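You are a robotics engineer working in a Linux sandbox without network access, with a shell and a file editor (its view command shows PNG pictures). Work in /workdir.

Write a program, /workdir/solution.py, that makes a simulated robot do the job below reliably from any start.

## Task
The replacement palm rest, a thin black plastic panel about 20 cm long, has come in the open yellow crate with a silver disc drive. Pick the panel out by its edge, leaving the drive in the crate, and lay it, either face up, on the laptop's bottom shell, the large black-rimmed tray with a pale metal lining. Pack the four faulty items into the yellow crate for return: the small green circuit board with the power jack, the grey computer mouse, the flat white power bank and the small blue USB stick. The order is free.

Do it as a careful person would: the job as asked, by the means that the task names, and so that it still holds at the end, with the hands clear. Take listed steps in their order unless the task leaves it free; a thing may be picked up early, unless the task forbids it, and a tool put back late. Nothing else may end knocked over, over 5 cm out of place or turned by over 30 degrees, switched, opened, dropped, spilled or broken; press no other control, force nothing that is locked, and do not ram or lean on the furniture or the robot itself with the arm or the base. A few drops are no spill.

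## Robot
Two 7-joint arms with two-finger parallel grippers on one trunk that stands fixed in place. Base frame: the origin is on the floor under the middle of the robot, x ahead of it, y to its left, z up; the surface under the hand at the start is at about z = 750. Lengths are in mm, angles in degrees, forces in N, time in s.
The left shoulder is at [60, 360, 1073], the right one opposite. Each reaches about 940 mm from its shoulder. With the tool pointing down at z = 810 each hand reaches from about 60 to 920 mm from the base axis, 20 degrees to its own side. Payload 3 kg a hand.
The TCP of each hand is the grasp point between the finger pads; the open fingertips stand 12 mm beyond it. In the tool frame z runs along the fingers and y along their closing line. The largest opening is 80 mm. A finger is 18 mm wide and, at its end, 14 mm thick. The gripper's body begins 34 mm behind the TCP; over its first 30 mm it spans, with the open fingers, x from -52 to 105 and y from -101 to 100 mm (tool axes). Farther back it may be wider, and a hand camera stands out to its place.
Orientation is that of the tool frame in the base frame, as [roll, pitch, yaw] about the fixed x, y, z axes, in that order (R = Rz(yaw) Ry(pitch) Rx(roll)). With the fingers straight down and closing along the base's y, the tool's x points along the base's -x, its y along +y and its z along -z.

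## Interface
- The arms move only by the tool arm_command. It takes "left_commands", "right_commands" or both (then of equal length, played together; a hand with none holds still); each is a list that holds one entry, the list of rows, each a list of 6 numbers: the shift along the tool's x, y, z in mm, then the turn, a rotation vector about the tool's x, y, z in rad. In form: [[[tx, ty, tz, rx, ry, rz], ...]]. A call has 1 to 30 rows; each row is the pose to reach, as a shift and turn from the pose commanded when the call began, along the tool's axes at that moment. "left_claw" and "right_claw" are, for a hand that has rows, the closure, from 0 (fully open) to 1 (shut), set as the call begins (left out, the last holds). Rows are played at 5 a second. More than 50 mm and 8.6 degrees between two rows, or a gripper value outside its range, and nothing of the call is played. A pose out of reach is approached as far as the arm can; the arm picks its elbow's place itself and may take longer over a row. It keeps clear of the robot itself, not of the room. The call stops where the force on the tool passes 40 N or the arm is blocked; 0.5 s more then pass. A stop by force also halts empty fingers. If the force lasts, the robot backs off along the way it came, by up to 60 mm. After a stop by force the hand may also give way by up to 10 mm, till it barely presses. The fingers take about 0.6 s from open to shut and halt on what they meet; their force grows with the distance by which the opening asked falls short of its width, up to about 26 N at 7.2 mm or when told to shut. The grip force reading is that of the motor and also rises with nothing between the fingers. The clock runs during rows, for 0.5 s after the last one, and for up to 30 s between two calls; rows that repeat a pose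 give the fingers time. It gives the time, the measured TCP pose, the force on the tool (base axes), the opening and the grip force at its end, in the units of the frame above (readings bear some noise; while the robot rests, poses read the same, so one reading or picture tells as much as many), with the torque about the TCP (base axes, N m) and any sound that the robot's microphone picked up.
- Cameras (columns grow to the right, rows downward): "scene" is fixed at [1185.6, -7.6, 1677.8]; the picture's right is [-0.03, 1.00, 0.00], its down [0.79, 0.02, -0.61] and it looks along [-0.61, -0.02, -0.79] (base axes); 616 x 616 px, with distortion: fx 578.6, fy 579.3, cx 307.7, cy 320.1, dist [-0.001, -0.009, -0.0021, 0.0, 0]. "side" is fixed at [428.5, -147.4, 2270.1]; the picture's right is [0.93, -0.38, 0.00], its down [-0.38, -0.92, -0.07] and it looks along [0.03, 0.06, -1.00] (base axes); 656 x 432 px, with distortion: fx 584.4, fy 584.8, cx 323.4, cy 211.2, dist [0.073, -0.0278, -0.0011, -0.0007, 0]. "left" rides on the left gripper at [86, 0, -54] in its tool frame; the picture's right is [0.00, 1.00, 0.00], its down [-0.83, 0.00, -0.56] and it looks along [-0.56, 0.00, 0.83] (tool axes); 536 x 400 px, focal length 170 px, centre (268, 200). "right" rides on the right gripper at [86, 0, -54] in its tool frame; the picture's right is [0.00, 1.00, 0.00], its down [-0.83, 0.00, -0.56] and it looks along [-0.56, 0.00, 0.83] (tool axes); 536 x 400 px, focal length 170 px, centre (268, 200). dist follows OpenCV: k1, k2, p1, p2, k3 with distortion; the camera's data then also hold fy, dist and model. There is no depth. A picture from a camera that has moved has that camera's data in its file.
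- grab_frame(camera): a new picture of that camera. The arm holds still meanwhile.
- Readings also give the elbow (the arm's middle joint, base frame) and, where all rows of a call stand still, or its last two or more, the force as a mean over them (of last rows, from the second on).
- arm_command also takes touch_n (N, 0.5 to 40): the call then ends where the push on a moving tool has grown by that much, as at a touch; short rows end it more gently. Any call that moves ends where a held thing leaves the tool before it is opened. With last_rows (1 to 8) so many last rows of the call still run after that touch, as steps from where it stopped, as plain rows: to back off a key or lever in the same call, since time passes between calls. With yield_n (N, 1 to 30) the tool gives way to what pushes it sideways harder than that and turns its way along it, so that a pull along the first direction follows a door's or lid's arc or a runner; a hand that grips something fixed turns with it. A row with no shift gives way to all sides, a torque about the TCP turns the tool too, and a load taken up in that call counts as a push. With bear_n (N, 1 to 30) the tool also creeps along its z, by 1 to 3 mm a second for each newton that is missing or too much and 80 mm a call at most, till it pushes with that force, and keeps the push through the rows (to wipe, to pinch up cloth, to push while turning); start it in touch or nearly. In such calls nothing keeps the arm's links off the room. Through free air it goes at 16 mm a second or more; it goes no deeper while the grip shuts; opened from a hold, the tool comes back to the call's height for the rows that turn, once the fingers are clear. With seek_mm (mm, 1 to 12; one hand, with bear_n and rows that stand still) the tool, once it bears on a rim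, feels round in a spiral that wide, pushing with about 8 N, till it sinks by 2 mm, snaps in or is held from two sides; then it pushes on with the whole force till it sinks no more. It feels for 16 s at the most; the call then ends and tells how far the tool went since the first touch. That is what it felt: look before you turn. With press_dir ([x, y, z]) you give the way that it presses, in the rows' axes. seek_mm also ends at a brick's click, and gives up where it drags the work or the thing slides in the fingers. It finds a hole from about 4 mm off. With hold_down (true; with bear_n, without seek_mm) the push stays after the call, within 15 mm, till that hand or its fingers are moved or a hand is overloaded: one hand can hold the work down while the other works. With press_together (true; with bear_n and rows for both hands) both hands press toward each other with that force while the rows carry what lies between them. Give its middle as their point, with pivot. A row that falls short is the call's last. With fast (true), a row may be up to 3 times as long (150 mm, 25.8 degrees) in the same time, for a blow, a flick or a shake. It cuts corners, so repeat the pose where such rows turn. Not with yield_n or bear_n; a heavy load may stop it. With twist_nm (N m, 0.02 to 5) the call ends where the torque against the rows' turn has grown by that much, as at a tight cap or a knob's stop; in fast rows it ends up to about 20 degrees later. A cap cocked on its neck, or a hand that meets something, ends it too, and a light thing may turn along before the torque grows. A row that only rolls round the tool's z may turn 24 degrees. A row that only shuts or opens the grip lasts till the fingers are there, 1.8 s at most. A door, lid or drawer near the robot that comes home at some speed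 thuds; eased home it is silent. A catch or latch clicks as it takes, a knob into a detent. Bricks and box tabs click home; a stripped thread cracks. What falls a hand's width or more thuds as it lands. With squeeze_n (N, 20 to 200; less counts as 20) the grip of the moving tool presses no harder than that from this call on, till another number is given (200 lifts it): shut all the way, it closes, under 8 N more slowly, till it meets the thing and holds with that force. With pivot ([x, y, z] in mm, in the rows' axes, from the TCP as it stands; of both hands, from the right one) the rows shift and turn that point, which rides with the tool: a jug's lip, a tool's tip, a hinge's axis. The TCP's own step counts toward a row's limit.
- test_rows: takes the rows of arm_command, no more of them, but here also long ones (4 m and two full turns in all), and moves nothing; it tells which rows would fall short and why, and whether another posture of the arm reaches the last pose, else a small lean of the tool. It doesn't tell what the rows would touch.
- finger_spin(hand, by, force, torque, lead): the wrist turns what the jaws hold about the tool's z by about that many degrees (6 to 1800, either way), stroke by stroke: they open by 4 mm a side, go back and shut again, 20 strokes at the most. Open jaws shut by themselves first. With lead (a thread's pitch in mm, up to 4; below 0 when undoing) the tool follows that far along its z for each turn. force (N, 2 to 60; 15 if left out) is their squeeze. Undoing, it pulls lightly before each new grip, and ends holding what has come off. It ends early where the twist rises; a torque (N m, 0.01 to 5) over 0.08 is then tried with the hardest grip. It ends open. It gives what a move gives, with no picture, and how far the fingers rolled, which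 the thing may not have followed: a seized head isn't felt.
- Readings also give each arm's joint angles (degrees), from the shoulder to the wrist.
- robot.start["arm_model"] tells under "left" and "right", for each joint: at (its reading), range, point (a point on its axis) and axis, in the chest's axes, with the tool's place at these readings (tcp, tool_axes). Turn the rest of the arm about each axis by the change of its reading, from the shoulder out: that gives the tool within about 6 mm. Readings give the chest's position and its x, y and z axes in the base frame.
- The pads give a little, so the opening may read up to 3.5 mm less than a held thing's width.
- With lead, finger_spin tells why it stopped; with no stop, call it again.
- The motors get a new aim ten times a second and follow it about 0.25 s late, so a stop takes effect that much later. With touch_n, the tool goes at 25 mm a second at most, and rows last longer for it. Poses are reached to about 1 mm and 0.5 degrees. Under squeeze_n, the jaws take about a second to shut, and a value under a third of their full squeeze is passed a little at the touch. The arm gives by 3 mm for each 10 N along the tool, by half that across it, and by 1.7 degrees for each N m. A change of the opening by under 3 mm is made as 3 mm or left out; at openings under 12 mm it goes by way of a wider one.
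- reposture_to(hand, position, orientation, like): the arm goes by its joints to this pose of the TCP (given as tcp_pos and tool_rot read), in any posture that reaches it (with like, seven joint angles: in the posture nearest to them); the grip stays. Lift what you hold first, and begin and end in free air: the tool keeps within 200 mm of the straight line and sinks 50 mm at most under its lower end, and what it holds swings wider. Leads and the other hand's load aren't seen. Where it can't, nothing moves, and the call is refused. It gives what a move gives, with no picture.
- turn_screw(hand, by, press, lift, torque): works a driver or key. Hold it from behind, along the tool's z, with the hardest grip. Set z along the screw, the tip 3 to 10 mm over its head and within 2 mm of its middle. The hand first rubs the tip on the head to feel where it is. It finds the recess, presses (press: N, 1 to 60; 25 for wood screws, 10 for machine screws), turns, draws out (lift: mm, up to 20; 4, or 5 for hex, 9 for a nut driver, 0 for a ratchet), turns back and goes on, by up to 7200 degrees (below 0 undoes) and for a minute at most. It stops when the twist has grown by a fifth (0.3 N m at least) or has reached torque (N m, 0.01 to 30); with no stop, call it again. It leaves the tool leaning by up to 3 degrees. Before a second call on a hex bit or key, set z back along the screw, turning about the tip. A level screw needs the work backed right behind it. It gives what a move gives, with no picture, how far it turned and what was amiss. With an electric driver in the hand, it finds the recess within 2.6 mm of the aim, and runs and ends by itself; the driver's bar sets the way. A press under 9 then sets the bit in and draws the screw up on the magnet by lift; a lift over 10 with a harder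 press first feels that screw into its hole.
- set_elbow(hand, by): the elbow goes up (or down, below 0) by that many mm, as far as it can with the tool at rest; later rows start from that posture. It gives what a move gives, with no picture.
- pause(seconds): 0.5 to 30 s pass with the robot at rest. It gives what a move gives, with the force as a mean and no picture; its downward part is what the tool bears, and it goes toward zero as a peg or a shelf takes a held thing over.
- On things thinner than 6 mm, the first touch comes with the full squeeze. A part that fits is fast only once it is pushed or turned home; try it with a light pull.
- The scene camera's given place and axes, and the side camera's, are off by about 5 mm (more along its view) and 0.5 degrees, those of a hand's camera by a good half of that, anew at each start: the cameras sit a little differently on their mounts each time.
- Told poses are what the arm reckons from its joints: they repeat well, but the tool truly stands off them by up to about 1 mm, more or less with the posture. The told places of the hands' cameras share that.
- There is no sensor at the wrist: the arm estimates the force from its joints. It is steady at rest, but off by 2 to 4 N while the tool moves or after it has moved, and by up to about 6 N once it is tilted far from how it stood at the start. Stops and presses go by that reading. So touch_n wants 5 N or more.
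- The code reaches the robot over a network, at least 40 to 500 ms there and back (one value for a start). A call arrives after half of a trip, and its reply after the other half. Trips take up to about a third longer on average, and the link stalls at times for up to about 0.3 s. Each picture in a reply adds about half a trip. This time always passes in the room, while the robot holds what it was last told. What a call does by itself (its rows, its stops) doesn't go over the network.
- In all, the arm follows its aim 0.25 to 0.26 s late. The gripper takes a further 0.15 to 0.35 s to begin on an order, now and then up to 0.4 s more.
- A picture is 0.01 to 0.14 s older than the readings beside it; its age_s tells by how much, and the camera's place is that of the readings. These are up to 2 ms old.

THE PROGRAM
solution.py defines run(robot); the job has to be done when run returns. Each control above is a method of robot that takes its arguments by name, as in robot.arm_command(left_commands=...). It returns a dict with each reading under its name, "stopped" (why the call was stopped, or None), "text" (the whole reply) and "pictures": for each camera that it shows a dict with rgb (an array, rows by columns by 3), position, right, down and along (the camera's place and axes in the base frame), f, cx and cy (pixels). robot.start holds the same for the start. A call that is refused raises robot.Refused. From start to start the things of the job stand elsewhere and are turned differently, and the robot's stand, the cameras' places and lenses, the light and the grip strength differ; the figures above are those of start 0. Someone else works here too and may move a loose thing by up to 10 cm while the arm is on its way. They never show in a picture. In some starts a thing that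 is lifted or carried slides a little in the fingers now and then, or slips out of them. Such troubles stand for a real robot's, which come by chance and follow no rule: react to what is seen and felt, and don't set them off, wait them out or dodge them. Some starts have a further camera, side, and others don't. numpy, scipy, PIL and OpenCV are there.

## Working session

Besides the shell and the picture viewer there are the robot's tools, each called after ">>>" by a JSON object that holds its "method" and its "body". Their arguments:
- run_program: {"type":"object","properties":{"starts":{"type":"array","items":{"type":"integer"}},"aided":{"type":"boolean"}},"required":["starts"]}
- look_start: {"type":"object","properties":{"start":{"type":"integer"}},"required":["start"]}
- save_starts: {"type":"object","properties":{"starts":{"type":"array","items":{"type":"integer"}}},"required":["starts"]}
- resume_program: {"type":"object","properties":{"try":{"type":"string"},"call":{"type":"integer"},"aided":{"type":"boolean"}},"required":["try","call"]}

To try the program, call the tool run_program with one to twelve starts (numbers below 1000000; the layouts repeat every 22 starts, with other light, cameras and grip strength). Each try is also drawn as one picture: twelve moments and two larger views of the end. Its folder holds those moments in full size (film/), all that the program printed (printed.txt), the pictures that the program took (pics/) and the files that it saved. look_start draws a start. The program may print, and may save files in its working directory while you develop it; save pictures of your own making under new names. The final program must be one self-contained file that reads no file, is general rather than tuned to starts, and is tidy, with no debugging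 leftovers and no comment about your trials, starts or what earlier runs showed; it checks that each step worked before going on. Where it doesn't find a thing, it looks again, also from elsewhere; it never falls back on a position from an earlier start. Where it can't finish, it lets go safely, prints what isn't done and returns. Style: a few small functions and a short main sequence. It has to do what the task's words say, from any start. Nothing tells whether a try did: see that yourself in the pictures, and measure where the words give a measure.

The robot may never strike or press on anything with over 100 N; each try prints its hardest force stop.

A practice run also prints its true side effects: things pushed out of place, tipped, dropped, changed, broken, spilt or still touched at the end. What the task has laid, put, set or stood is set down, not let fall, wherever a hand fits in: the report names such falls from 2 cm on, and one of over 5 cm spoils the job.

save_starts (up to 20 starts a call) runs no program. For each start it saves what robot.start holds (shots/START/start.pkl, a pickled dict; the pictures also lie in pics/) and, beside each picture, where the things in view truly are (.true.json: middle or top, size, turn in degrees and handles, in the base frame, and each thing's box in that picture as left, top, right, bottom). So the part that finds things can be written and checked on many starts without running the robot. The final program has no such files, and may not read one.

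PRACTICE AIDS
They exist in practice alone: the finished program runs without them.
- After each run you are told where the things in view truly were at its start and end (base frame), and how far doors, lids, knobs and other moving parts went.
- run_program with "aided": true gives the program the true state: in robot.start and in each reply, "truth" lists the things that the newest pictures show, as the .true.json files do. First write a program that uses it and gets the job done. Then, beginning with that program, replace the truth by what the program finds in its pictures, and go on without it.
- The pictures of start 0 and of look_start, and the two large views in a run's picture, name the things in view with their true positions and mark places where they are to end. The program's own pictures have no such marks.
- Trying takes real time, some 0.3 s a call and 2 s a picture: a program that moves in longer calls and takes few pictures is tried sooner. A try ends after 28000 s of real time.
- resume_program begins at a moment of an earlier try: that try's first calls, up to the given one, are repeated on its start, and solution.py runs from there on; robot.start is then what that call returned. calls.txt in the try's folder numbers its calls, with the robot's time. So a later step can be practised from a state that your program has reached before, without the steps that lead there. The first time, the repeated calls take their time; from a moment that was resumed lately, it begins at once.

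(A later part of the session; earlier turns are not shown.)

>>> {"method": "run_program", "body": {"starts": [6,13,18,22], "aided": true}}

```text
start 6: the program ran to its end; ended at 423 s after 185 calls; force stops 0; side effects: none; picture: runs/020_start6/film.png
truly, at the start (base frame, mm): palm rest middle [410.0, 0.0, 881.0], turned 180.0 degrees; laptop bottom shell middle [781.0, 33.0, 775.0], turned 90.0 degrees; power bank middle [541.0, 528.0, 758.0], turned -171.0 degrees; parts bin middle [454.0, 16.0, 812.0], turned -99.0 degrees; power jack board middle [387.0, 185.0, 757.0], turned 10.0 degrees; computer mouse middle [405.0, -365.0, 769.0], turned 15.0 degrees; usb stick middle [529.0, 174.0, 754.0], turned 112.0 degrees; disc drive eject button middle [427.0, -73.0, 890.0], slid to -0.0 (shut 0.0, open 2.0); disc drive tray middle [402.0, -19.0, 889.0], slid to 0.0 (shut 0.0, open 95.0); disc drive middle [406.0, -8.0, 890.0], turned -173.0 degrees; tweezers leg middle [602.0, 303.0, 754.0], turned to -0.0 degrees (shut 0.0, open 6.0); tweezers middle [608.0, 306.0, 754.0], turned 90.0 degrees; soldering iron cord middle [782.0, -227.0, 777.0]; steel parts dish middle [680.0, 350.0, 759.0], turned 86.0 degrees; soldering iron plug middle [665.0, -420.0, 807.0], turned 90.0 degrees; small plastic cup middle [650.0, 530.0, 772.0], turned 90.0 degrees
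truly, at the end (base frame, mm): palm rest middle [799.0, 71.0, 785.0], turned -91.0 degrees; laptop bottom shell middle [781.0, 33.0, 775.0], turned 90.0 degrees; power bank middle [459.0, 21.0, 786.0], turned -9.0 degrees; parts bin middle [456.0, 22.0, 812.0], turned -99.0 degrees; power jack board middle [415.0, -5.0, 780.0], turned -12.0 degrees; computer mouse middle [466.0, 26.0, 811.0], turned -14.0 degrees; usb stick middle [390.0, 8.0, 771.0], turned 80.0 degrees
truly, parts that move: disc drive eject button slides from 0 (shut) to 2 (open) mm: -0 at the start, -0 to -0 on the way, -0 at the end; disc drive tray slides from 0 (shut) to 95 (open) mm: 0 at the start, 0 to 0 on the way, 0 at the end; tweezers leg turns from 0 (shut) to 6 (open) degrees: -0 at the start, -0 to -0 on the way, -0 at the end; bench socket switch turns from -14 (shut) to 14 (open) degrees: -14 at the start, -14 to -14 on the way, -14 at the end; fan rotor turns from 0 (shut) to 360 (open) degrees: 0 at the start, 0 to 0 on the way, 0 at the end; bit case lid turns from 0 (shut) to 180 (open) degrees: 180 at the start, 180 to 180 on the way, 180 at the end; multimeter dial turns from 0 (shut) to 120 (open) degrees: 0 at the start, 0 to 0 on the way, 0 at the end
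Setback: the mouse has moved
Setback: the mouse has moved
sim 423 s, real 634 s

start 13: the program ran to its end; ended at 474 s after 241 calls; force stops 0; side effects: mouse on the floor; picture: runs/020_start13/film.png
truly, at the start (base frame, mm): palm rest middle [360.0, -50.0, 881.0], turned -180.0 degrees; laptop bottom shell middle [731.0, -17.0, 775.0], turned 90.0 degrees; power bank middle [442.0, 369.0, 758.0], turned 77.0 degrees; parts bin middle [380.0, -6.0, 812.0], turned 118.0 degrees; power jack board middle [305.0, 261.0, 757.0], turned -90.0 degrees; computer mouse middle [413.0, -518.0, 769.0], turned -95.0 degrees; usb stick middle [484.0, 212.0, 754.0], turned 171.0 degrees; disc drive tray middle [352.0, -69.0, 889.0], slid to 0.0 (shut 0.0, open 95.0); disc drive middle [356.0, -58.0, 890.0], turned -173.0 degrees; tweezers leg middle [552.0, 253.0, 754.0], turned to -0.0 degrees (shut 0.0, open 6.0); tweezers middle [558.0, 256.0, 754.0], turned 90.0 degrees
truly, at the end (base frame, mm): palm rest middle [750.0, 25.0, 785.0], turned -92.0 degrees; laptop bottom shell middle [731.0, -17.0, 775.0], turned 90.0 degrees; power bank middle [407.0, 19.0, 791.0], turned 29.0 degrees; parts bin middle [377.0, 3.0, 812.0], turned 119.0 degrees; power jack board middle [427.0, -3.0, 774.0], turned -62.0 degrees; computer mouse middle [820.0, 4.0, 18.0], turned 47.0 degrees; usb stick middle [401.0, 58.0, 771.0], turned 118.0 degrees
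truly, parts that move: disc drive tray slides from 0 (shut) to 95 (open) mm: 0 at the start, 0 to 0 on the way, 0 at the end; tweezers leg turns from 0 (shut) to 6 (open) degrees: -0 at the start, -0 to -0 on the way, -0 at the end; bit case lid turns from 0 (shut) to 180 (open) degrees: 180 at the start, 180 to 180 on the way, 180 at the end; bench socket switch turns from -14 (shut) to 14 (open) degrees: -14 at the start, -14 to -14 on the way, -14 at the end; fan rotor turns from 0 (shut) to 360 (open) degrees: 0 at the start, 0 to 0 on the way, 0 at the end; multimeter dial turns from 0 (shut) to 120 (open) degrees: 0 at the start, 0 to 0 on the way, 0 at the end; board holder jaw slides from 0 (shut) to 60 (open) mm: -0 at the start, -0 to -0 on the way, -0 at the end
Setback: the left arm was stopped: stopped in row 7 (left hand): the held thing left the tool; the commanded pose is now the measured one
Setback: the left arm was stopped: stopped in row 7 (left hand): the held thing left the tool; the commanded pose is now the measured one
Setback: the left arm was stopped: stopped in row 5 (left hand): the held thing left the tool; the commanded pose is now the measured one
Setback: the right arm was stopped: stopped in row 8 (right hand): the held thing left the tool; the commanded pose is now the measured one
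Setback: the fingers came down on something beside the mouse
Setback: the fingers came down on something beside the mouse
Setback: the fingers came down on something beside the mouse
Setback: the fingers came down on something beside the mouse
Not done: packing the mouse.
sim 474 s, real 708 s

start 18: the program ran to its end; ended at 430 s after 203 calls; force stops 0; side effects: none; picture: runs/020_start18/film.png
truly, at the start (base frame, mm): palm rest middle [410.0, -50.0, 881.0], turned 180.0 degrees; laptop bottom shell middle [781.0, -17.0, 775.0], turned 90.0 degrees; power bank middle [541.0, 380.0, 758.0], turned -89.0 degrees; parts bin middle [475.0, -33.0, 812.0], turned 63.0 degrees; power jack board middle [360.0, 170.0, 757.0], turned 66.0 degrees; computer mouse middle [472.0, -254.0, 769.0], turned -68.0 degrees; usb stick middle [459.0, 185.0, 754.0], turned -81.0 degrees; disc drive eject button middle [427.0, -123.0, 890.0], slid to -0.0 (shut 0.0, open 2.0); tweezers leg middle [602.0, 253.0, 754.0], turned to -0.0 degrees (shut 0.0, open 6.0); tweezers middle [608.0, 256.0, 754.0], turned 90.0 degrees; steel parts dish middle [680.0, 300.0, 759.0], turned 86.0 degrees; disc drive tray middle [402.0, -69.0, 889.0], slid to 0.0 (shut 0.0, open 95.0); disc drive middle [406.0, -58.0, 890.0], turned -173.0 degrees; small plastic cup middle [650.0, 480.0, 772.0], turned 90.0 degrees; modem card middle [828.0, 265.0, 754.0], turned 78.0 degrees; laptop speaker middle [833.0, 224.0, 756.0], turned 105.0 degrees
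truly, at the end (base frame, mm): palm rest middle [775.0, 18.0, 784.0], turned 177.0 degrees; laptop bottom shell middle [781.0, -17.0, 775.0], turned 90.0 degrees; power bank middle [480.0, -25.0, 786.0], turned -27.0 degrees; parts bin middle [480.0, -25.0, 812.0], turned 62.0 degrees; power jack board middle [515.0, -76.0, 775.0], turned -54.0 degrees; computer mouse middle [434.0, -263.0, 780.0], turned -59.0 degrees; usb stick middle [401.0, 127.0, 754.0], turned -93.0 degrees
truly, parts that move: disc drive eject button slides from 0 (shut) to 2 (open) mm: -0 at the start, -0 to -0 on the way, -0 at the end; tweezers leg turns from 0 (shut) to 6 (open) degrees: -0 at the start, -0 to -0 on the way, -0 at the end; disc drive tray slides from 0 (shut) to 95 (open) mm: 0 at the start, 0 to 0 on the way, 0 at the end; bit case lid turns from 0 (shut) to 180 (open) degrees: 180 at the start, 180 to 180 on the way, 180 at the end; bench socket switch turns from -14 (shut) to 14 (open) degrees: -14 at the start, -14 to -14 on the way, -14 at the end; fan rotor turns from 0 (shut) to 360 (open) degrees: 0 at the start, 0 to 0 on the way, 0 at the end; hinge leaf turns from 0 (shut) to 175 (open) degrees: -0 at the start, -0 to -0 on the way, -0 at the end; multimeter dial turns from 0 (shut) to 120 (open) degrees: 0 at the start, 0 to 0 on the way, 0 at the end
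Setback: the USB stick has moved
Setback: no arm can get there
Setback: no arm can get there
Setback: no arm can get there
Setback: no arm can get there
Not done: packing the USB stick.
Setback: the right arm was stopped: stopped in row 9 (right hand): the held thing left the tool; the commanded pose is now the measured one
Setback: the fingers came down on something beside the mouse
Setback: the fingers came down on something beside the mouse
Setback: the fingers came down on something beside the mouse
Setback: the fingers came down on something beside the mouse
Not done: packing the mouse.
sim 430 s, real 669 s

start 22: the program ran to its end; ended at 406 s after 151 calls; force stops 0; side effects: none; picture: runs/020_start22/film.png
truly, at the start (base frame, mm): palm rest middle [460.0, -50.0, 881.0], turned 180.0 degrees; laptop bottom shell middle [831.0, -17.0, 775.0], turned 90.0 degrees; power bank middle [554.0, 332.0, 758.0], turned -73.0 degrees; parts bin middle [524.0, -16.0, 812.0], turned -130.0 degrees; power jack board middle [392.0, 188.0, 757.0], turned 86.0 degrees; computer mouse middle [456.0, -447.0, 769.0], turned -24.0 degrees; usb stick middle [561.0, 195.0, 754.0], turned 17.0 degrees; disc drive eject button middle [477.0, -123.0, 890.0], slid to -0.0 (shut 0.0, open 2.0); disc drive tray middle [452.0, -69.0, 889.0], slid to 0.0 (shut 0.0, open 95.0); disc drive middle [456.0, -58.0, 890.0], turned -173.0 degrees; tweezers leg middle [652.0, 253.0, 754.0], turned to -0.0 degrees (shut 0.0, open 6.0); tweezers middle [658.0, 256.0, 754.0], turned 90.0 degrees; soldering iron cord middle [832.0, -277.0, 777.0]; soldering iron plug middle [715.0, -470.0, 807.0], turned 90.0 degrees; steel parts dish middle [730.0, 300.0,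 759.0], turned 86.0 degrees; small plastic cup middle [700.0, 480.0, 772.0], turned 90.0 degrees
truly, at the end (base frame, mm): palm rest middle [847.0, 22.0, 785.0], turned -91.0 degrees; laptop bottom shell middle [831.0, -17.0, 775.0], turned 90.0 degrees; power bank middle [530.0, -11.0, 782.0], turned -41.0 degrees; parts bin middle [529.0, -11.0, 812.0], turned -131.0 degrees; power jack board middle [459.0, 0.0, 774.0], turned 45.0 degrees; computer mouse middle [528.0, -13.0, 809.0], turned -41.0 degrees; usb stick middle [493.0, 45.0, 771.0], turned -134.0 degrees
truly, parts that move: disc drive eject button slides from 0 (shut) to 2 (open) mm: -0 at the start, -0 to -0 on the way, -0 at the end; disc drive tray slides from 0 (shut) to 95 (open) mm: 0 at the start, 0 to 0 on the way, 0 at the end; tweezers leg turns from 0 (shut) to 6 (open) degrees: -0 at the start, -0 to -0 on the way, -0 at the end; bench socket switch turns from -14 (shut) to 14 (open) degrees: -14 at the start, -14 to -14 on the way, -14 at the end; fan rotor turns from 0 (shut) to 360 (open) degrees: 0 at the start, 0 to 0 on the way, 0 at the end; bit case lid turns from 0 (shut) to 180 (open) degrees: 180 at the start, 180 to 180 on the way, 180 at the end; multimeter dial turns from 0 (shut) to 120 (open) degrees: 0 at the start, 0 to 0 on the way, 0 at the end
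sim 406 s, real 588 s
```

```bash
cd /workdir; dev/lg 020_start13 | sed -n '/take_panel/,$p' | grep -v -e "best_ways" | grep -B4 -A1 -e "left the tool" -e "left the$" -e "held thing" -e INHAND | cut -c1-160 | head -120
```

```text
 109.9 154 #48 truth moved palm rest [743, 26, 1051] -> [743, 27, 870] -90.0 150
 109.9 154 #48 arm r 6 [665.5 72. 917.1] [-118. -10. -108.] w 8.7 F [-1.5, -0.8, -2.1] q [ 31 42 18 92 -92 64 24] 
 112.5 158 #49 truth moved palm rest [743, 27, 870] -> [747, 26, 830] -90.0 155
 112.5 158 #49 arm r 7 [665.7 71.6 870.8] [-117. -9. -108.] w 9.3 F [-2, -0.4, 2.5] q [ 31 47 18 90 -96 64 29] 
 112.5 158 #49 INHAND palm rest [ 12. -2.6 101. ] tilt 155
 116.1 162 #50 truth moved palm rest [747, 26, 830] -> [740, 27, 810] -91.0 163
--
 158.2 218 #72 find_shape ('USB stick', ([490.9, 209.2, 750. , 171. ]), 0.81, ([484, 212, 754], 171, 0), 'pic', 19)
 160.9 220 #73 arm l 6 [500.3 210.3 790.4] [180. -15. 171.] w 48.1 F [0.7, -0.9, 1.2] q [ -6 26 22 132 -12 40 17] 
 162.6 221 #74 arm l 4 [501.6 209.4 766.8] [-180. -15. 171.] w 48.1 F [0.6, -1.3, 2.4] q [ -4 29 21 131 -14 37 18] 
 165.0 224 #75 arm l 6 [501.4 209.7 766.3] [-180. -15. 171.] w 17.1 F [0.4, -1.1, 2.2] q [ -4 29 21 131 -14 37 18] 
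 165.0 224 #75 INHAND usb stick [14.2 0.5 15.5] tilt 0
 167.7 227 #76 arm l 10 [501. 209.3 980.6] [-180. -15. 171.] w 17.1 F [2.2, 0.7, 0.1] q [ -9 1 27 129 2 65 8] 
--
 209.3 295 #94 find_shape ('circuit board', ([306., 263., 750., 90.]), 0.91, ([305, 261, 757], -90, 0), 'pic', 23)
 211.8 298 #95 arm r 6 [307.9 261.4 794.5] [-180. 0. -90.] w 69.9 F [-1.3, 0.1, -0.7] q [ 33 53 41 96 -45 48 4] 
 213.7 302 #96 arm r 4 [306. 260.9 764.6] [-180. -0. -90.] w 69.9 F [-0.1, 0.7, -1.4] q [ 35 56 39 94 -46 47 4] 
 216.2 305 #97 arm r 6 [306.1 260.8 764.7] [-180. -0. -90.] w 38.9 F [0, 0.9, -1.4] q [ 35 56 39 94 -46 47 4] 
 216.2 305 #97 INHAND power jack board [-0.2 0.1 7.7] tilt 0
 219.0 309 #98 arm r 10 [308.7 260.7 979.9] [180. -0. -90.] w 38.9 F [-0.2, 0.3, -0.1] q [ 26 38 52 95 -32 64 -3] 
 219.0 309 #98 pick ('right', ([ 0. , 0. , 14.5]), (-0.0))
 220.0 310 #99 arm r 1 [ 307.9 260.8 1009.6] [180. -0. -90.] w 38.9 F [-1, -0.2, -1.6] q [ 26 36 53 93 -30 67 -4] 
 223.2 315 #100 arm r 9 [ 427.5 -5.8 1010.3] [-180. -16. -62.] w 38.9 F [-1.8, 0.1, -1.7] q [-17 2 66 126 -19 60 -59] 
 223.2 315 #100 INHAND power jack board [-1.6 0.1 10.3] tilt 16
 223.2 317 #101 fit_crate [-0.9 -1.4 0. 0. 0. 0.2] 30.2 [377.9 1.6 118.7] ([377, 2, 812], 118, 0)
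 225.6 321 #102 arm r 3 [427.4 -7.9 949.9] [-180. -16. -61.] w 38.9 F [-1.4, 0, -0.2] q [-13 12 62 129 -32 56 -49] 
 225.6 321 #102 INHAND power jack board [-6.4 -0.2 10.6] tilt 16
 232.3 334 #103 truth moved power jack board [426, -5, 938] -> [427, -4, 787] -62.0 16
--
 257.7 369 #114 arm l 8 [419. 374.1 797.1] [-180. -30. 167.] w 79.8 F [2.4, 0.3, 2.1] q [ -6 17 6 142 -10 51 -4] 
 257.7 370 #115 find_shape ('power bank', ([443.8, 368.1, 750. , 167. ]), 0.42, ([442, 369, 758], 77, 0), 'pic', 27)
 260.0 372 #116 arm l 4 [419.8 374.7 767.5] [180. -30. 167.] w 79.8 F [3.2, -0.5, 1.6] q [ -6 22 5 141 -12 47 -3] 
 262.3 375 #117 arm l 6 [419.5 374.7 767.7] [180. -30. 167.] w 67.6 F [2.6, 0.4, 2.6] q [ -6 22 5 141 -12 47 -3] 
 262.3 375 #117 INHAND power bank [-24.8 0.4 -3. ] tilt 0
 264.2 379 #118 truth moved power bank [442, 370, 758] -> [436, 372, 758] 73.0 0
 264.2 379 #118 arm l 10 [419.7 374.6 890.4] [180. -30. 167.] w 14.8 F [2.8, -0.6, 0.1] q [ -6 3 7 143 -7 64 -7] row 7 (left hand): the held thing left the tool
 264.2 379 #118 PRINT Setback: the left arm was stopped: row 7 (left hand): the held thing left the tool; the commanded pose is now the measured one
 266.1 381 #119 arm l 6 [419.7 374.7 890.5] [180. -30. 167.] w 0.0 F [2.4, -0.9, 0.4] q [ -6 3 7 143 -7 64 -7] 
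--
 281.3 400 #128 arm l 8 [413.5 378.5 797.3] [180. -30. 162.] w 79.8 F [1.3, 0.8, 3.6] q [ -5 16 5 144 -14 50 -6] 
 281.3 402 #129 find_shape ('power bank', ([436.7, 371.3, 750. , 163. ]), 0.43, ([436, 372, 758], 73, 0), 'pic', 29)
 283.6 404 #130 arm l 4 [413.7 379.1 768.4] [-180. -30. 162.] w 79.8 F [4.2, -0.7, 2.8] q [ -5 22 4 142 -15 46 -6] 
 285.8 407 #131 arm l 6 [413.8 379.2 768.5] [-180. -30. 162.] w 67.6 F [3.8, -2, 2.3] q [ -5 21 4 142 -14 46 -6] 
 285.8 407 #131 INHAND power bank [-25.5 0. -2.6] tilt 0
 287.7 410 #132 arm l 10 [413. 378.2 890.5] [180. -30. 162.] w 38.6 F [1.9, -1.5, 0.4] q [ -5 2 6 145 -10 63 -10] row 7 (left hand): the held thing left the too
 287.7 410 #132 PRINT Setback: the left arm was stopped: row 7 (left hand): the held thing left the tool; the commanded pose is now the measured one
 289.6 413 #133 arm l 6 [412.9 378.2 890.5] [180. -30. 162.] w 0.0 F [1.6, -0.9, 0.9] q [ -5 2 6 145 -10 63 -10] 
--
 304.6 433 #142 arm l 8 [412.8 379.6 798.5] [-180. -30. 161.] w 80.0 F [0.9, -0.8, 1.3] q [ -4 16 4 144 -14 50 -7] 
 304.6 434 #143 find_shape ('power bank', ([435.8, 371.7, 750. , 162. ]), 0.44, ([434, 372, 758], 72, 0), 'pic', 31)
 306.9 436 #144 arm l 4 [413.2 379.6 767.7] [-180. -30. 161.] w 80.0 F [0.8, -0.4, 2.5] q [ -4 21 4 143 -15 46 -6] 
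 309.2 439 #145 arm l 6 [413. 379.5 767.9] [180. -30. 161.] w 67.6 F [1.6, -0.4, 3.1] q [ -4 21 4 143 -15 46 -6] 
 309.2 439 #145 INHAND power bank [-24.8 0.9 -2.9] tilt 0
 311.0 442 #146 arm l 10 [413.3 379.3 843.9] [-180. -30. 161.] w 0.0 F [2.8, -0.6, 2.4] q [ -4 9 5 145 -12 56 -10] row 5 (left hand): the held thing left the to
 311.0 442 #146 PRINT Setback: the left arm was stopped: row 5 (left hand): the held thing left the tool; the commanded pose is now the measured one
 312.9 444 #147 arm l 6 [413.3 379.3 844. ] [-180. -30. 161.] w 0.0 F [2.9, -0.6, 2.6] q [ -4 9 5 145 -12 56 -10] 
--
 327.8 465 #156 arm l 8 [411.7 379. 798.6] [-180. -30. 160.] w 80.0 F [2.1, -0.9, 3] q [ -4 16 4 144 -14 49 -8] 
 327.8 466 #157 find_shape ('power bank', ([434.5, 371.1, 750. , 161. ]), 0.46, ([433, 372, 758], 71, 0), 'pic', 33)
 330.1 469 #158 arm l 4 [412.6 380.7 767.2] [180. -30. 160.] w 80.0 F [2.8, 2.1, 3.2] q [ -3 21 3 143 -16 45 -6] 
 332.4 473 #159 arm l 6 [412.5 380.7 767. ] [180. -30. 160.] w 67.6 F [2.3, 0.8, 2.7] q [ -3 21 3 143 -16 45 -6] 
 332.4 473 #159 INHAND power bank [-24.3 0.2 -3.6] tilt 0
 335.1 478 #160 arm l 10 [412.5 380. 980.7] [180. -30. 160.] w 67.6 F [3.3, -1.1, -1] q [ -3 -9 5 141 -9 77 -14] 
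--
 341.3 489 #164 arm l 4 [ 369.2 25. 1120.1] [180. 4. 119.] w 67.6 F [2.5, 0, -3.8] q [ 15 -23 29 133 14 64 -25] 
 342.2 491 #165 rep l 0 [ 364.4 21.8 1119.7] [180. 4. 118.] w 67.6 F [3.1, -0.2, -1.5] q [ 15 -23 29 133 14 64 -24] like [ 2. -18. 45. 143. 19. 47. -28.] 
 343.7 493 #166 arm l 4 [ 363.3 21.9 1009.7] [-180. 4. 118.] w 67.6 F [1.6, 0.2, -0.5] q [ 15 -16 32 144 13 46 -23] 
 344.8 495 #167 arm l 2 [ 395.5 40. 1010.1] [-180. 4. 119.] w 67.6 F [0.9, -0.8, -1.6] q [ 13 -13 30 142 11 46 -26] 
 344.8 495 #167 INHAND power bank [-24.6 0.8 -1.1] tilt 30
 344.8 496 #168 fit_crate [-1.4 -1. 0. 0. 0. 0.3] 33.6 [377.8 0.9 118.8] ([377, 2, 812], 118, 0)
--
 379.8 546 #182 arm r 7 [ 415.7 -518.2 819.1] [180. -15. 175.] w 79.8 F [-1, 0.2, 0.3] q [-39 11 15 148 -13 37 -7] 
 379.8 549 #183 find_shape ('mouse', ([ 413.9, -519.1, 750. , 174. ]), 0.77, ([413, -518, 769], -95, 0), 'pic', 37)
 382.9 553 #184 arm r 7 [ 416.9 -518.7 766.4] [-180. -15. 175.] w 79.8 F [-0.3, 0.3, 0.8] q [-39 21 13 146 -20 29 -2] 
 385.2 555 #185 arm r 6 [ 416.7 -518.7 766.6] [-180. -15. 175.] w 59.7 F [0, 0.6, 0.4] q [-39 21 13 146 -20 29 -2] 
 385.2 555 #185 INHAND computer mouse [ 4.2 0.4 -1.4] tilt 0
 387.9 561 #186 arm r 10 [ 415.9 -518.8 979.9] [180. -15. 175.] w 59.7 F [0.3, -0.1, -2.5] q [-39 -12 17 144 -1 62 -18] 
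 387.9 561 #186 pick ('right', ([-1.2, -0. , 16.7]), (15.0))
 388.9 563 #187 arm r 1 [ 415.6 -518.9 1010.2] [180. -15. 175.] w 59.7 F [0.2, -0.8, -2.1] q [-39 -15 16 142 0 67 -19] 
 391.3 567 #188 truth moved computer mouse [412, -519, 1012] -> [321, -184, 120] 167.0 115
 391.3 567 #188 arm r 18 [ 401.2 -303.8 1009.2] [ 178. -12. -134.] w 0.0 F [0.1, -0.2, 0] q [-16 -28 28 152 7 65 -42] row 8 (right hand): the held thing left th
 391.3 567 #188 PRINT Setback: the right arm was stopped: row 8 (right hand): the held thing left the tool; the commanded pose is now the measured one
 393.2 570 #189 truth moved computer mouse [321, -184, 120] -> [820, 4, 18] 47.0 176
```

View /workdir/runs/020_start13/film.png

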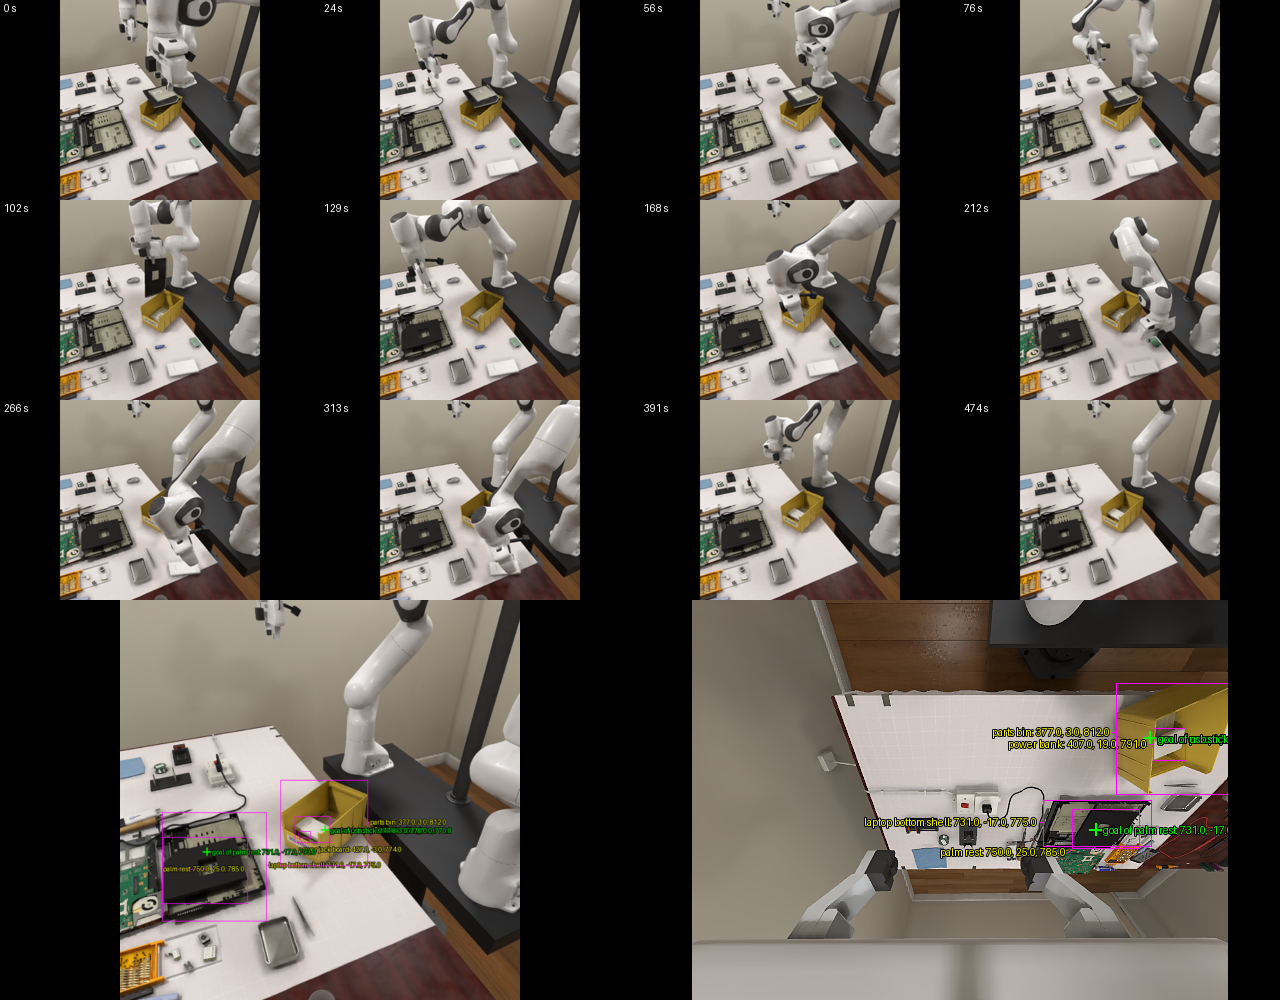

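```bash
cd /workdir; dev/lg 020_start13 | sed -n '/820, 4, 18/,$p' | grep -e find_shape -e TOUCH | cut -c1-150 | head -24; echo; dev/lg 020_start18 | grep -e "find_shape ('USB" -e "find_shape ('mouse" -e "moved usb" -e "moved comp" -e see_packed -e find_flat| cut -c1-150 | head -40; echo; dev/lg 020_start6 | grep -e "find_shape ('mouse"  -e see_packed -e find_flat| cut -c1-150;  dev/lg 020_start22 | grep -B3 -e see_packed | grep -v arm | cut -c1-150
```

```text
 397.8 578 #192 find_shape ('mouse', ([ 206.9, -464.4, 750. , 10. ]), 0.03, ([820, 4, 18], 47, 175), 'pic', 38)
 399.6 580 #194 find_shape ('mouse', ([ 218. , -461.7, 750. , 175. ]), 0.01, ([820, 4, 18], 47, 175), 'pic', 39)
 402.5 585 #196 find_shape ('mouse', ([ 775., -518., 750., 1.]), 0.31, ([820, 4, 18], 47, 175), 'pic', 40)
 404.3 589 #198 find_shape ('mouse', ([ 776.9, -537.8, 750. , 3. ]), 0.38, ([820, 4, 18], 47, 175), 'pic', 41)
 409.0 598 #201 find_shape ('mouse', ([ 787.9, -537.4, 750. , -3. ]), 0.2, ([820, 4, 18], 47, 175), 'pic', 42)
 412.4 602 #202 arm r 7 [ 769.5 -538.4 770.7] [ 180. 0. -177.] w 79.2 F [-0.6, -0.5, 0.6] q [-28 58 19 77 -21 48 -7] row 7 (right hand) TOUCH
 413.5 604 #203 arm r 1 [ 769.5 -538.3 770.6] [ 180. 0. -177.] w 79.5 F [-1.1, 0.4, 0.9] q [-28 58 18 77 -21 48 -7] row 1 (right hand) TOUCH
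 420.9 618 #209 find_shape ('mouse', ([ 776.8, -520.8, 750. , 178. ]), 0.39, ([820, 4, 18], 47, 175), 'pic', 43)
 425.7 628 #212 find_shape ('mouse', ([ 788.8, -520.2, 750. , 178. ]), 0.23, ([820, 4, 18], 47, 175), 'pic', 44)
 429.1 634 #213 arm r 7 [ 769.4 -520.8 770.8] [-180. 0. 178.] w 79.2 F [-0.5, -0.6, -1.3] q [-25 57 16 79 -19 47 -1] row 7 (right hand) TOUCH
 430.2 636 #214 arm r 1 [ 769.3 -521.1 770.8] [-180. 0. 178.] w 79.2 F [-0.7, 0.4, -0.8] q [-25 57 16 79 -19 47 -1] row 1 (right hand) TOUCH
 437.4 649 #220 find_shape ('mouse', ([ 776.7, -537.8, 750. , 4. ]), 0.38, ([820, 4, 18], 47, 175), 'pic', 45)
 442.4 658 #223 find_shape ('mouse', ([ 781. , -538.9, 750. , -1. ]), 0.22, ([820, 4, 18], 47, 175), 'pic', 46)
 445.8 664 #224 arm r 7 [ 769.6 -538. 770.3] [ 180. 0. -166.] w 79.2 F [-0.2, 0.8, 0] q [-27 58 17 77 -19 48 -19] row 7 (right hand) TOUCH
 446.9 666 #225 arm r 1 [ 769.7 -538.3 770.3] [ 180. 0. -166.] w 79.2 F [-0.8, -0.4, -0.5] q [-27 58 17 77 -19 48 -19] row 1 (right hand) TOUCH
 454.2 679 #231 find_shape ('mouse', ([ 777.6, -521.7, 750. , 3. ]), 0.42, ([820, 4, 18], 47, 175), 'pic', 47)
 459.2 688 #234 find_shape ('mouse', ([ 782.6, -521.5, 750. , 1. ]), 0.19, ([820, 4, 18], 47, 175), 'pic', 48)
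 462.4 691 #235 arm r 7 [ 769.6 -522.5 770.7] [-180. -0. -177.] w 79.2 F [-0.1, -0.6, 1.4] q [-24 56 14 78 -17 47 -8] row 7 (right hand) TOUCH
 463.6 693 #236 arm r 1 [ 770.1 -522.6 770.6] [-180. 0. -177.] w 79.2 F [-0.3, -0.1, 0.9] q [-24 56 14 78 -17 47 -7] row 1 (right hand) TOUCH

 29.5 45 #19 find_shape ('USB stick', ([458.2, 191. , 750. , 99. ]), 0.74, ([459, 185, 754], -81, 0), 'pic', 6)
 29.5 48 #19 find_shape ('mouse', ([ 473.6, -254.1, 750. , 23. ]), 0.59, ([472, -254, 769], -68, 0), 'pic', 6)
 141.3 212 #57 find_flat_panel (([777., 8., 779., 90.]), 0.78, ([775, 18, 784], 177, 4), 'pic', 13)
 162.7 242 #68 see_packed ('drive', True)
 174.2 256 #72 find_shape ('USB stick', ([457.2, 190.8, 750. , 100. ]), 0.8, ([459, 185, 754], -81, 0), 'pic', 18)
 182.1 266 #74 truth moved usb stick [459, 185, 754] -> [416, 143, 754] -93.0 0
 182.1 267 #75 truth moved usb stick [416, 143, 754] -> [401, 127, 754] -93.0 0
 182.1 267 #75 find_shape ('USB stick', ([479.8, 173.8, 750. , 90. ]), 0, ([401, 127, 754], -93, 0), 'pic', 19)
 192.0 282 #81 find_shape ('USB stick', ([401.2, 132.8, 750. , 87. ]), 0.8, ([401, 127, 754], -93, 0), 'pic', 20)
 194.5 288 #83 find_shape ('USB stick', ([400.2, 132.8, 750. , 90. ]), 0.79, ([401, 127, 754], -93, 0), 'pic', 21)
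 196.7 291 #85 find_shape ('USB stick', ([401.2, 132.8, 750. , 88. ]), 0.78, ([401, 127, 754], -93, 0), 'pic', 22)
 198.9 297 #87 find_shape ('USB stick', ([401.2, 132.8, 750. , 89. ]), 0.8, ([401, 127, 754], -93, 0), 'pic', 23)
 248.3 377 #107 see_packed ('circuit board', True)
 302.4 463 #129 see_packed ('power bank', True)
 313.7 479 #133 find_shape ('mouse', ([ 473.9, -255. , 750. , 21. ]), 0.67, ([472, -254, 769], -68, 0), 'pic', 32)
 319.0 486 #136 find_shape ('mouse', ([ 473.9, -255. , 750. , 21. ]), 0.56, ([472, -254, 769], -68, 0), 'pic', 33)
 327.4 496 #139 truth moved computer mouse [473, -255, 769] -> [434, -263, 780] -59.0 83
 338.3 511 #146 find_shape ('mouse', ([ 434.9, -275. , 750. , 0. ]), 0.22, ([434, -263, 780], -59, 83), 'pic', 34)
 340.5 515 #148 find_shape ('mouse', ([ 438., -266., 750., 0.]), 0.36, ([434, -263, 780], -59, 83), 'pic', 35)
 342.7 520 #150 find_shape ('mouse', ([ 452.2, -252.2, 750. , 175. ]), 0.18, ([434, -263, 780], -59, 83), 'pic', 36)
 345.4 526 #152 find_shape ('mouse', ([ 441., -253., 750., -3.]), 0.28, ([434, -263, 780], -59, 83), 'pic', 37)
 348.3 531 #154 find_shape ('mouse', ([ 438., -275., 750., 0.]), 0.21, ([434, -263, 780], -59, 83), 'pic', 38)
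 351.4 537 #156 find_shape ('mouse', ([ 765., -200., 750., 0.]), 0.12, ([434, -263, 780], -59, 83), 'pic', 39)
 354.6 543 #158 find_shape ('mouse', ([ 825., -519., 750., 1.]), 0.23, ([434, -263, 780], -59, 83), 'pic', 40)
 356.9 548 #160 find_shape ('mouse', ([ 826.9, -538.8, 750. , 2. ]), 0.37, ([434, -263, 780], -59, 83), 'pic', 41)
 361.7 555 #163 find_shape ('mouse', ([ 838.9, -538.4, 750. , -3. ]), 0.14, ([434, -263, 780], -59, 83), 'pic', 42)
 373.9 575 #171 find_shape ('mouse', ([ 826.8, -521.8, 750. , 178. ]), 0.38, ([434, -263, 780], -59, 83), 'pic', 43)
 378.8 583 #174 find_shape ('mouse', ([ 842. , -520.1, 750. , 180. ]), 0.19, ([434, -263, 780], -59, 83), 'pic', 44)
 391.5 604 #182 find_shape ('mouse', ([ 827.7, -538.7, 750. , 3. ]), 0.38, ([434, -263, 780], -59, 83), 'pic', 45)
 396.6 614 #185 find_shape ('mouse', ([ 820.9, -523.1, 750. , -0. ]), 0.21, ([434, -263, 780], -59, 83), 'pic', 46)
 409.1 638 #193 find_shape ('mouse', ([ 828.7, -521.7, 750. , 2. ]), 0.39, ([434, -263, 780], -59, 83), 'pic', 47)
 414.1 646 #196 find_shape ('mouse', ([ 840.7, -521.3, 750. , 0. ]), 0.19, ([434, -263, 780], -59, 83), 'pic', 48)

 28.5 46 #19 find_shape ('mouse', ([ 406. , -365.7, 750. , 105. ]), 0.74, ([405, -365, 769], 15, 0), 'pic', 6)
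 129.6 185 #56 find_flat_panel (([792., 73., 779., 0.]), 0.77, ([799, 71, 785], -91, 178), 'pic', 13)
 142.6 205 #66 see_packed ('drive', True)
 190.7 277 #87 see_packed ('USB stick', True)
 247.4 368 #110 see_packed ('circuit board', True)
 298.5 453 #133 see_packed ('power bank', True)
 309.6 468 #137 find_shape ('mouse', ([ 406. , -365.7, 750. , 108. ]), 0.73, ([405, -365, 769], 15, 0), 'pic', 30)
 325.8 490 #143 find_shape ('mouse', ([ 412.2, -383.7, 750. , 107. ]), 0.38, ([405, -365, 769], 15, 0), 'pic', 31)
 342.5 508 #150 find_shape ('mouse', ([ 406. , -365.7, 750. , 108. ]), 0.71, ([405, -365, 769], 15, 0), 'pic', 32)
 358.0 526 #156 find_shape ('mouse', ([ 410.3, -382.2, 750. , 110. ]), 0.35, ([405, -365, 769], 15, 0), 'pic', 33)
 373.4 549 #163 find_shape ('mouse', ([ 406. , -365.7, 750. , 108. ]), 0.72, ([405, -365, 769], 15, 0), 'pic', 34)
 387.9 572 #169 find_shape ('mouse', ([ 410.9, -385.1, 750. , 113. ]), 0.13, ([405, -365, 769], 15, 0), 'pic', 35)
 416.5 625 #183 find_shape ('mouse', ([471.6, 6.7, 754. , -98.8]), 0.56, ([466, 26, 811], -14, 21), 'pic', 37)
 416.5 625 #183 find_shape ('mouse', ([470. , 23.2, 770. , -93.8]), 0.63, ([466, 26, 811], -14, 21), 'pic', 37)
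 416.5 625 #183 find_shape ('mouse', ([464.8, 19.8, 790. , -98.8]), 0.65, ([466, 26, 811], -14, 21), 'pic', 37)
 416.5 625 #183 see_packed ('mouse', True)
 176.8 237 #67 find_shape ('drive', ([522.7, 0.3, 754. , -40.6]), 0.86, ([523, 1, 760], 140, 0), 'pic', 17)
 176.8 237 #67 find_shape ('drive', ([ 520.2, -4.2, 770. , -130.6]), 0.8, ([523, 1, 760], 140, 0), 'pic', 17)
 176.8 237 #67 find_shape ('drive', ([ 518.6, -1.5, 790. , -129.6]), 0.58, ([523, 1, 760], 140, 0), 'pic', 17)
 176.8 237 #67 see_packed ('drive', True)
--
 234.5 328 #88 find_shape ('USB stick', ([ 494.7, 50.6, 754. , -132.6]), 0.81, ([493, 46, 771], -133, 0), 'pic', 21)
 234.5 328 #88 find_shape ('USB stick', ([ 496.9, 50. , 770. , -132.6]), 0.77, ([493, 46, 771], -133, 0), 'pic', 21)
 234.5 328 #88 find_shape ('USB stick', ([495.1, 45. , 790. , 44.4]), 0.71, ([493, 46, 771], -133, 0), 'pic', 21)
 234.5 328 #88 see_packed ('USB stick', True)
--
 292.5 416 #109 find_shape ('circuit board', ([458.9, 1.1, 754. , 45.4]), 0.76, ([460, 1, 774], 46, 0), 'pic', 25)
 292.5 416 #109 find_shape ('circuit board', ([459.7, -0.9, 770. , 44.4]), 0.7, ([460, 1, 774], 46, 0), 'pic', 25)
 292.5 416 #109 find_shape ('circuit board', ([462.6, -2.2, 790. , 44.4]), 0.52, ([460, 1, 774], 46, 0), 'pic', 25)
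 292.5 416 #109 see_packed ('circuit board', True)
--
 346.2 498 #129 find_shape ('power bank', ([ 526.8, -15. , 754. , -131.6]), 0.86, ([530, -11, 782], -41, 7), 'pic', 29)
 346.2 498 #129 find_shape ('power bank', ([ 527.9, -12.1, 770. , -131.6]), 0.92, ([530, -11, 782], -41, 7), 'pic', 29)
 346.2 498 #129 find_shape ('power bank', ([ 531.6, -4.7, 790. , -131.6]), 0.63, ([530, -11, 782], -41, 7), 'pic', 29)
 346.2 498 #129 see_packed ('power bank', True)
--
 397.5 579 #149 find_shape ('mouse', ([ 542.5, -8.7, 754. , -125.6]), 0.56, ([528, -13, 809], -41, 7), 'pic', 33)
 397.5 579 #149 find_shape ('mouse', ([ 536.3, -11.3, 770. , -127.6]), 0.63, ([528, -13, 809], -41, 7), 'pic', 33)
 397.5 579 #149 find_shape ('mouse', ([ 528.9, -15.6, 790. , -132.6]), 0.74, ([528, -13, 809], -41, 7), 'pic', 33)
 397.5 579 #149 see_packed ('mouse', True)
```

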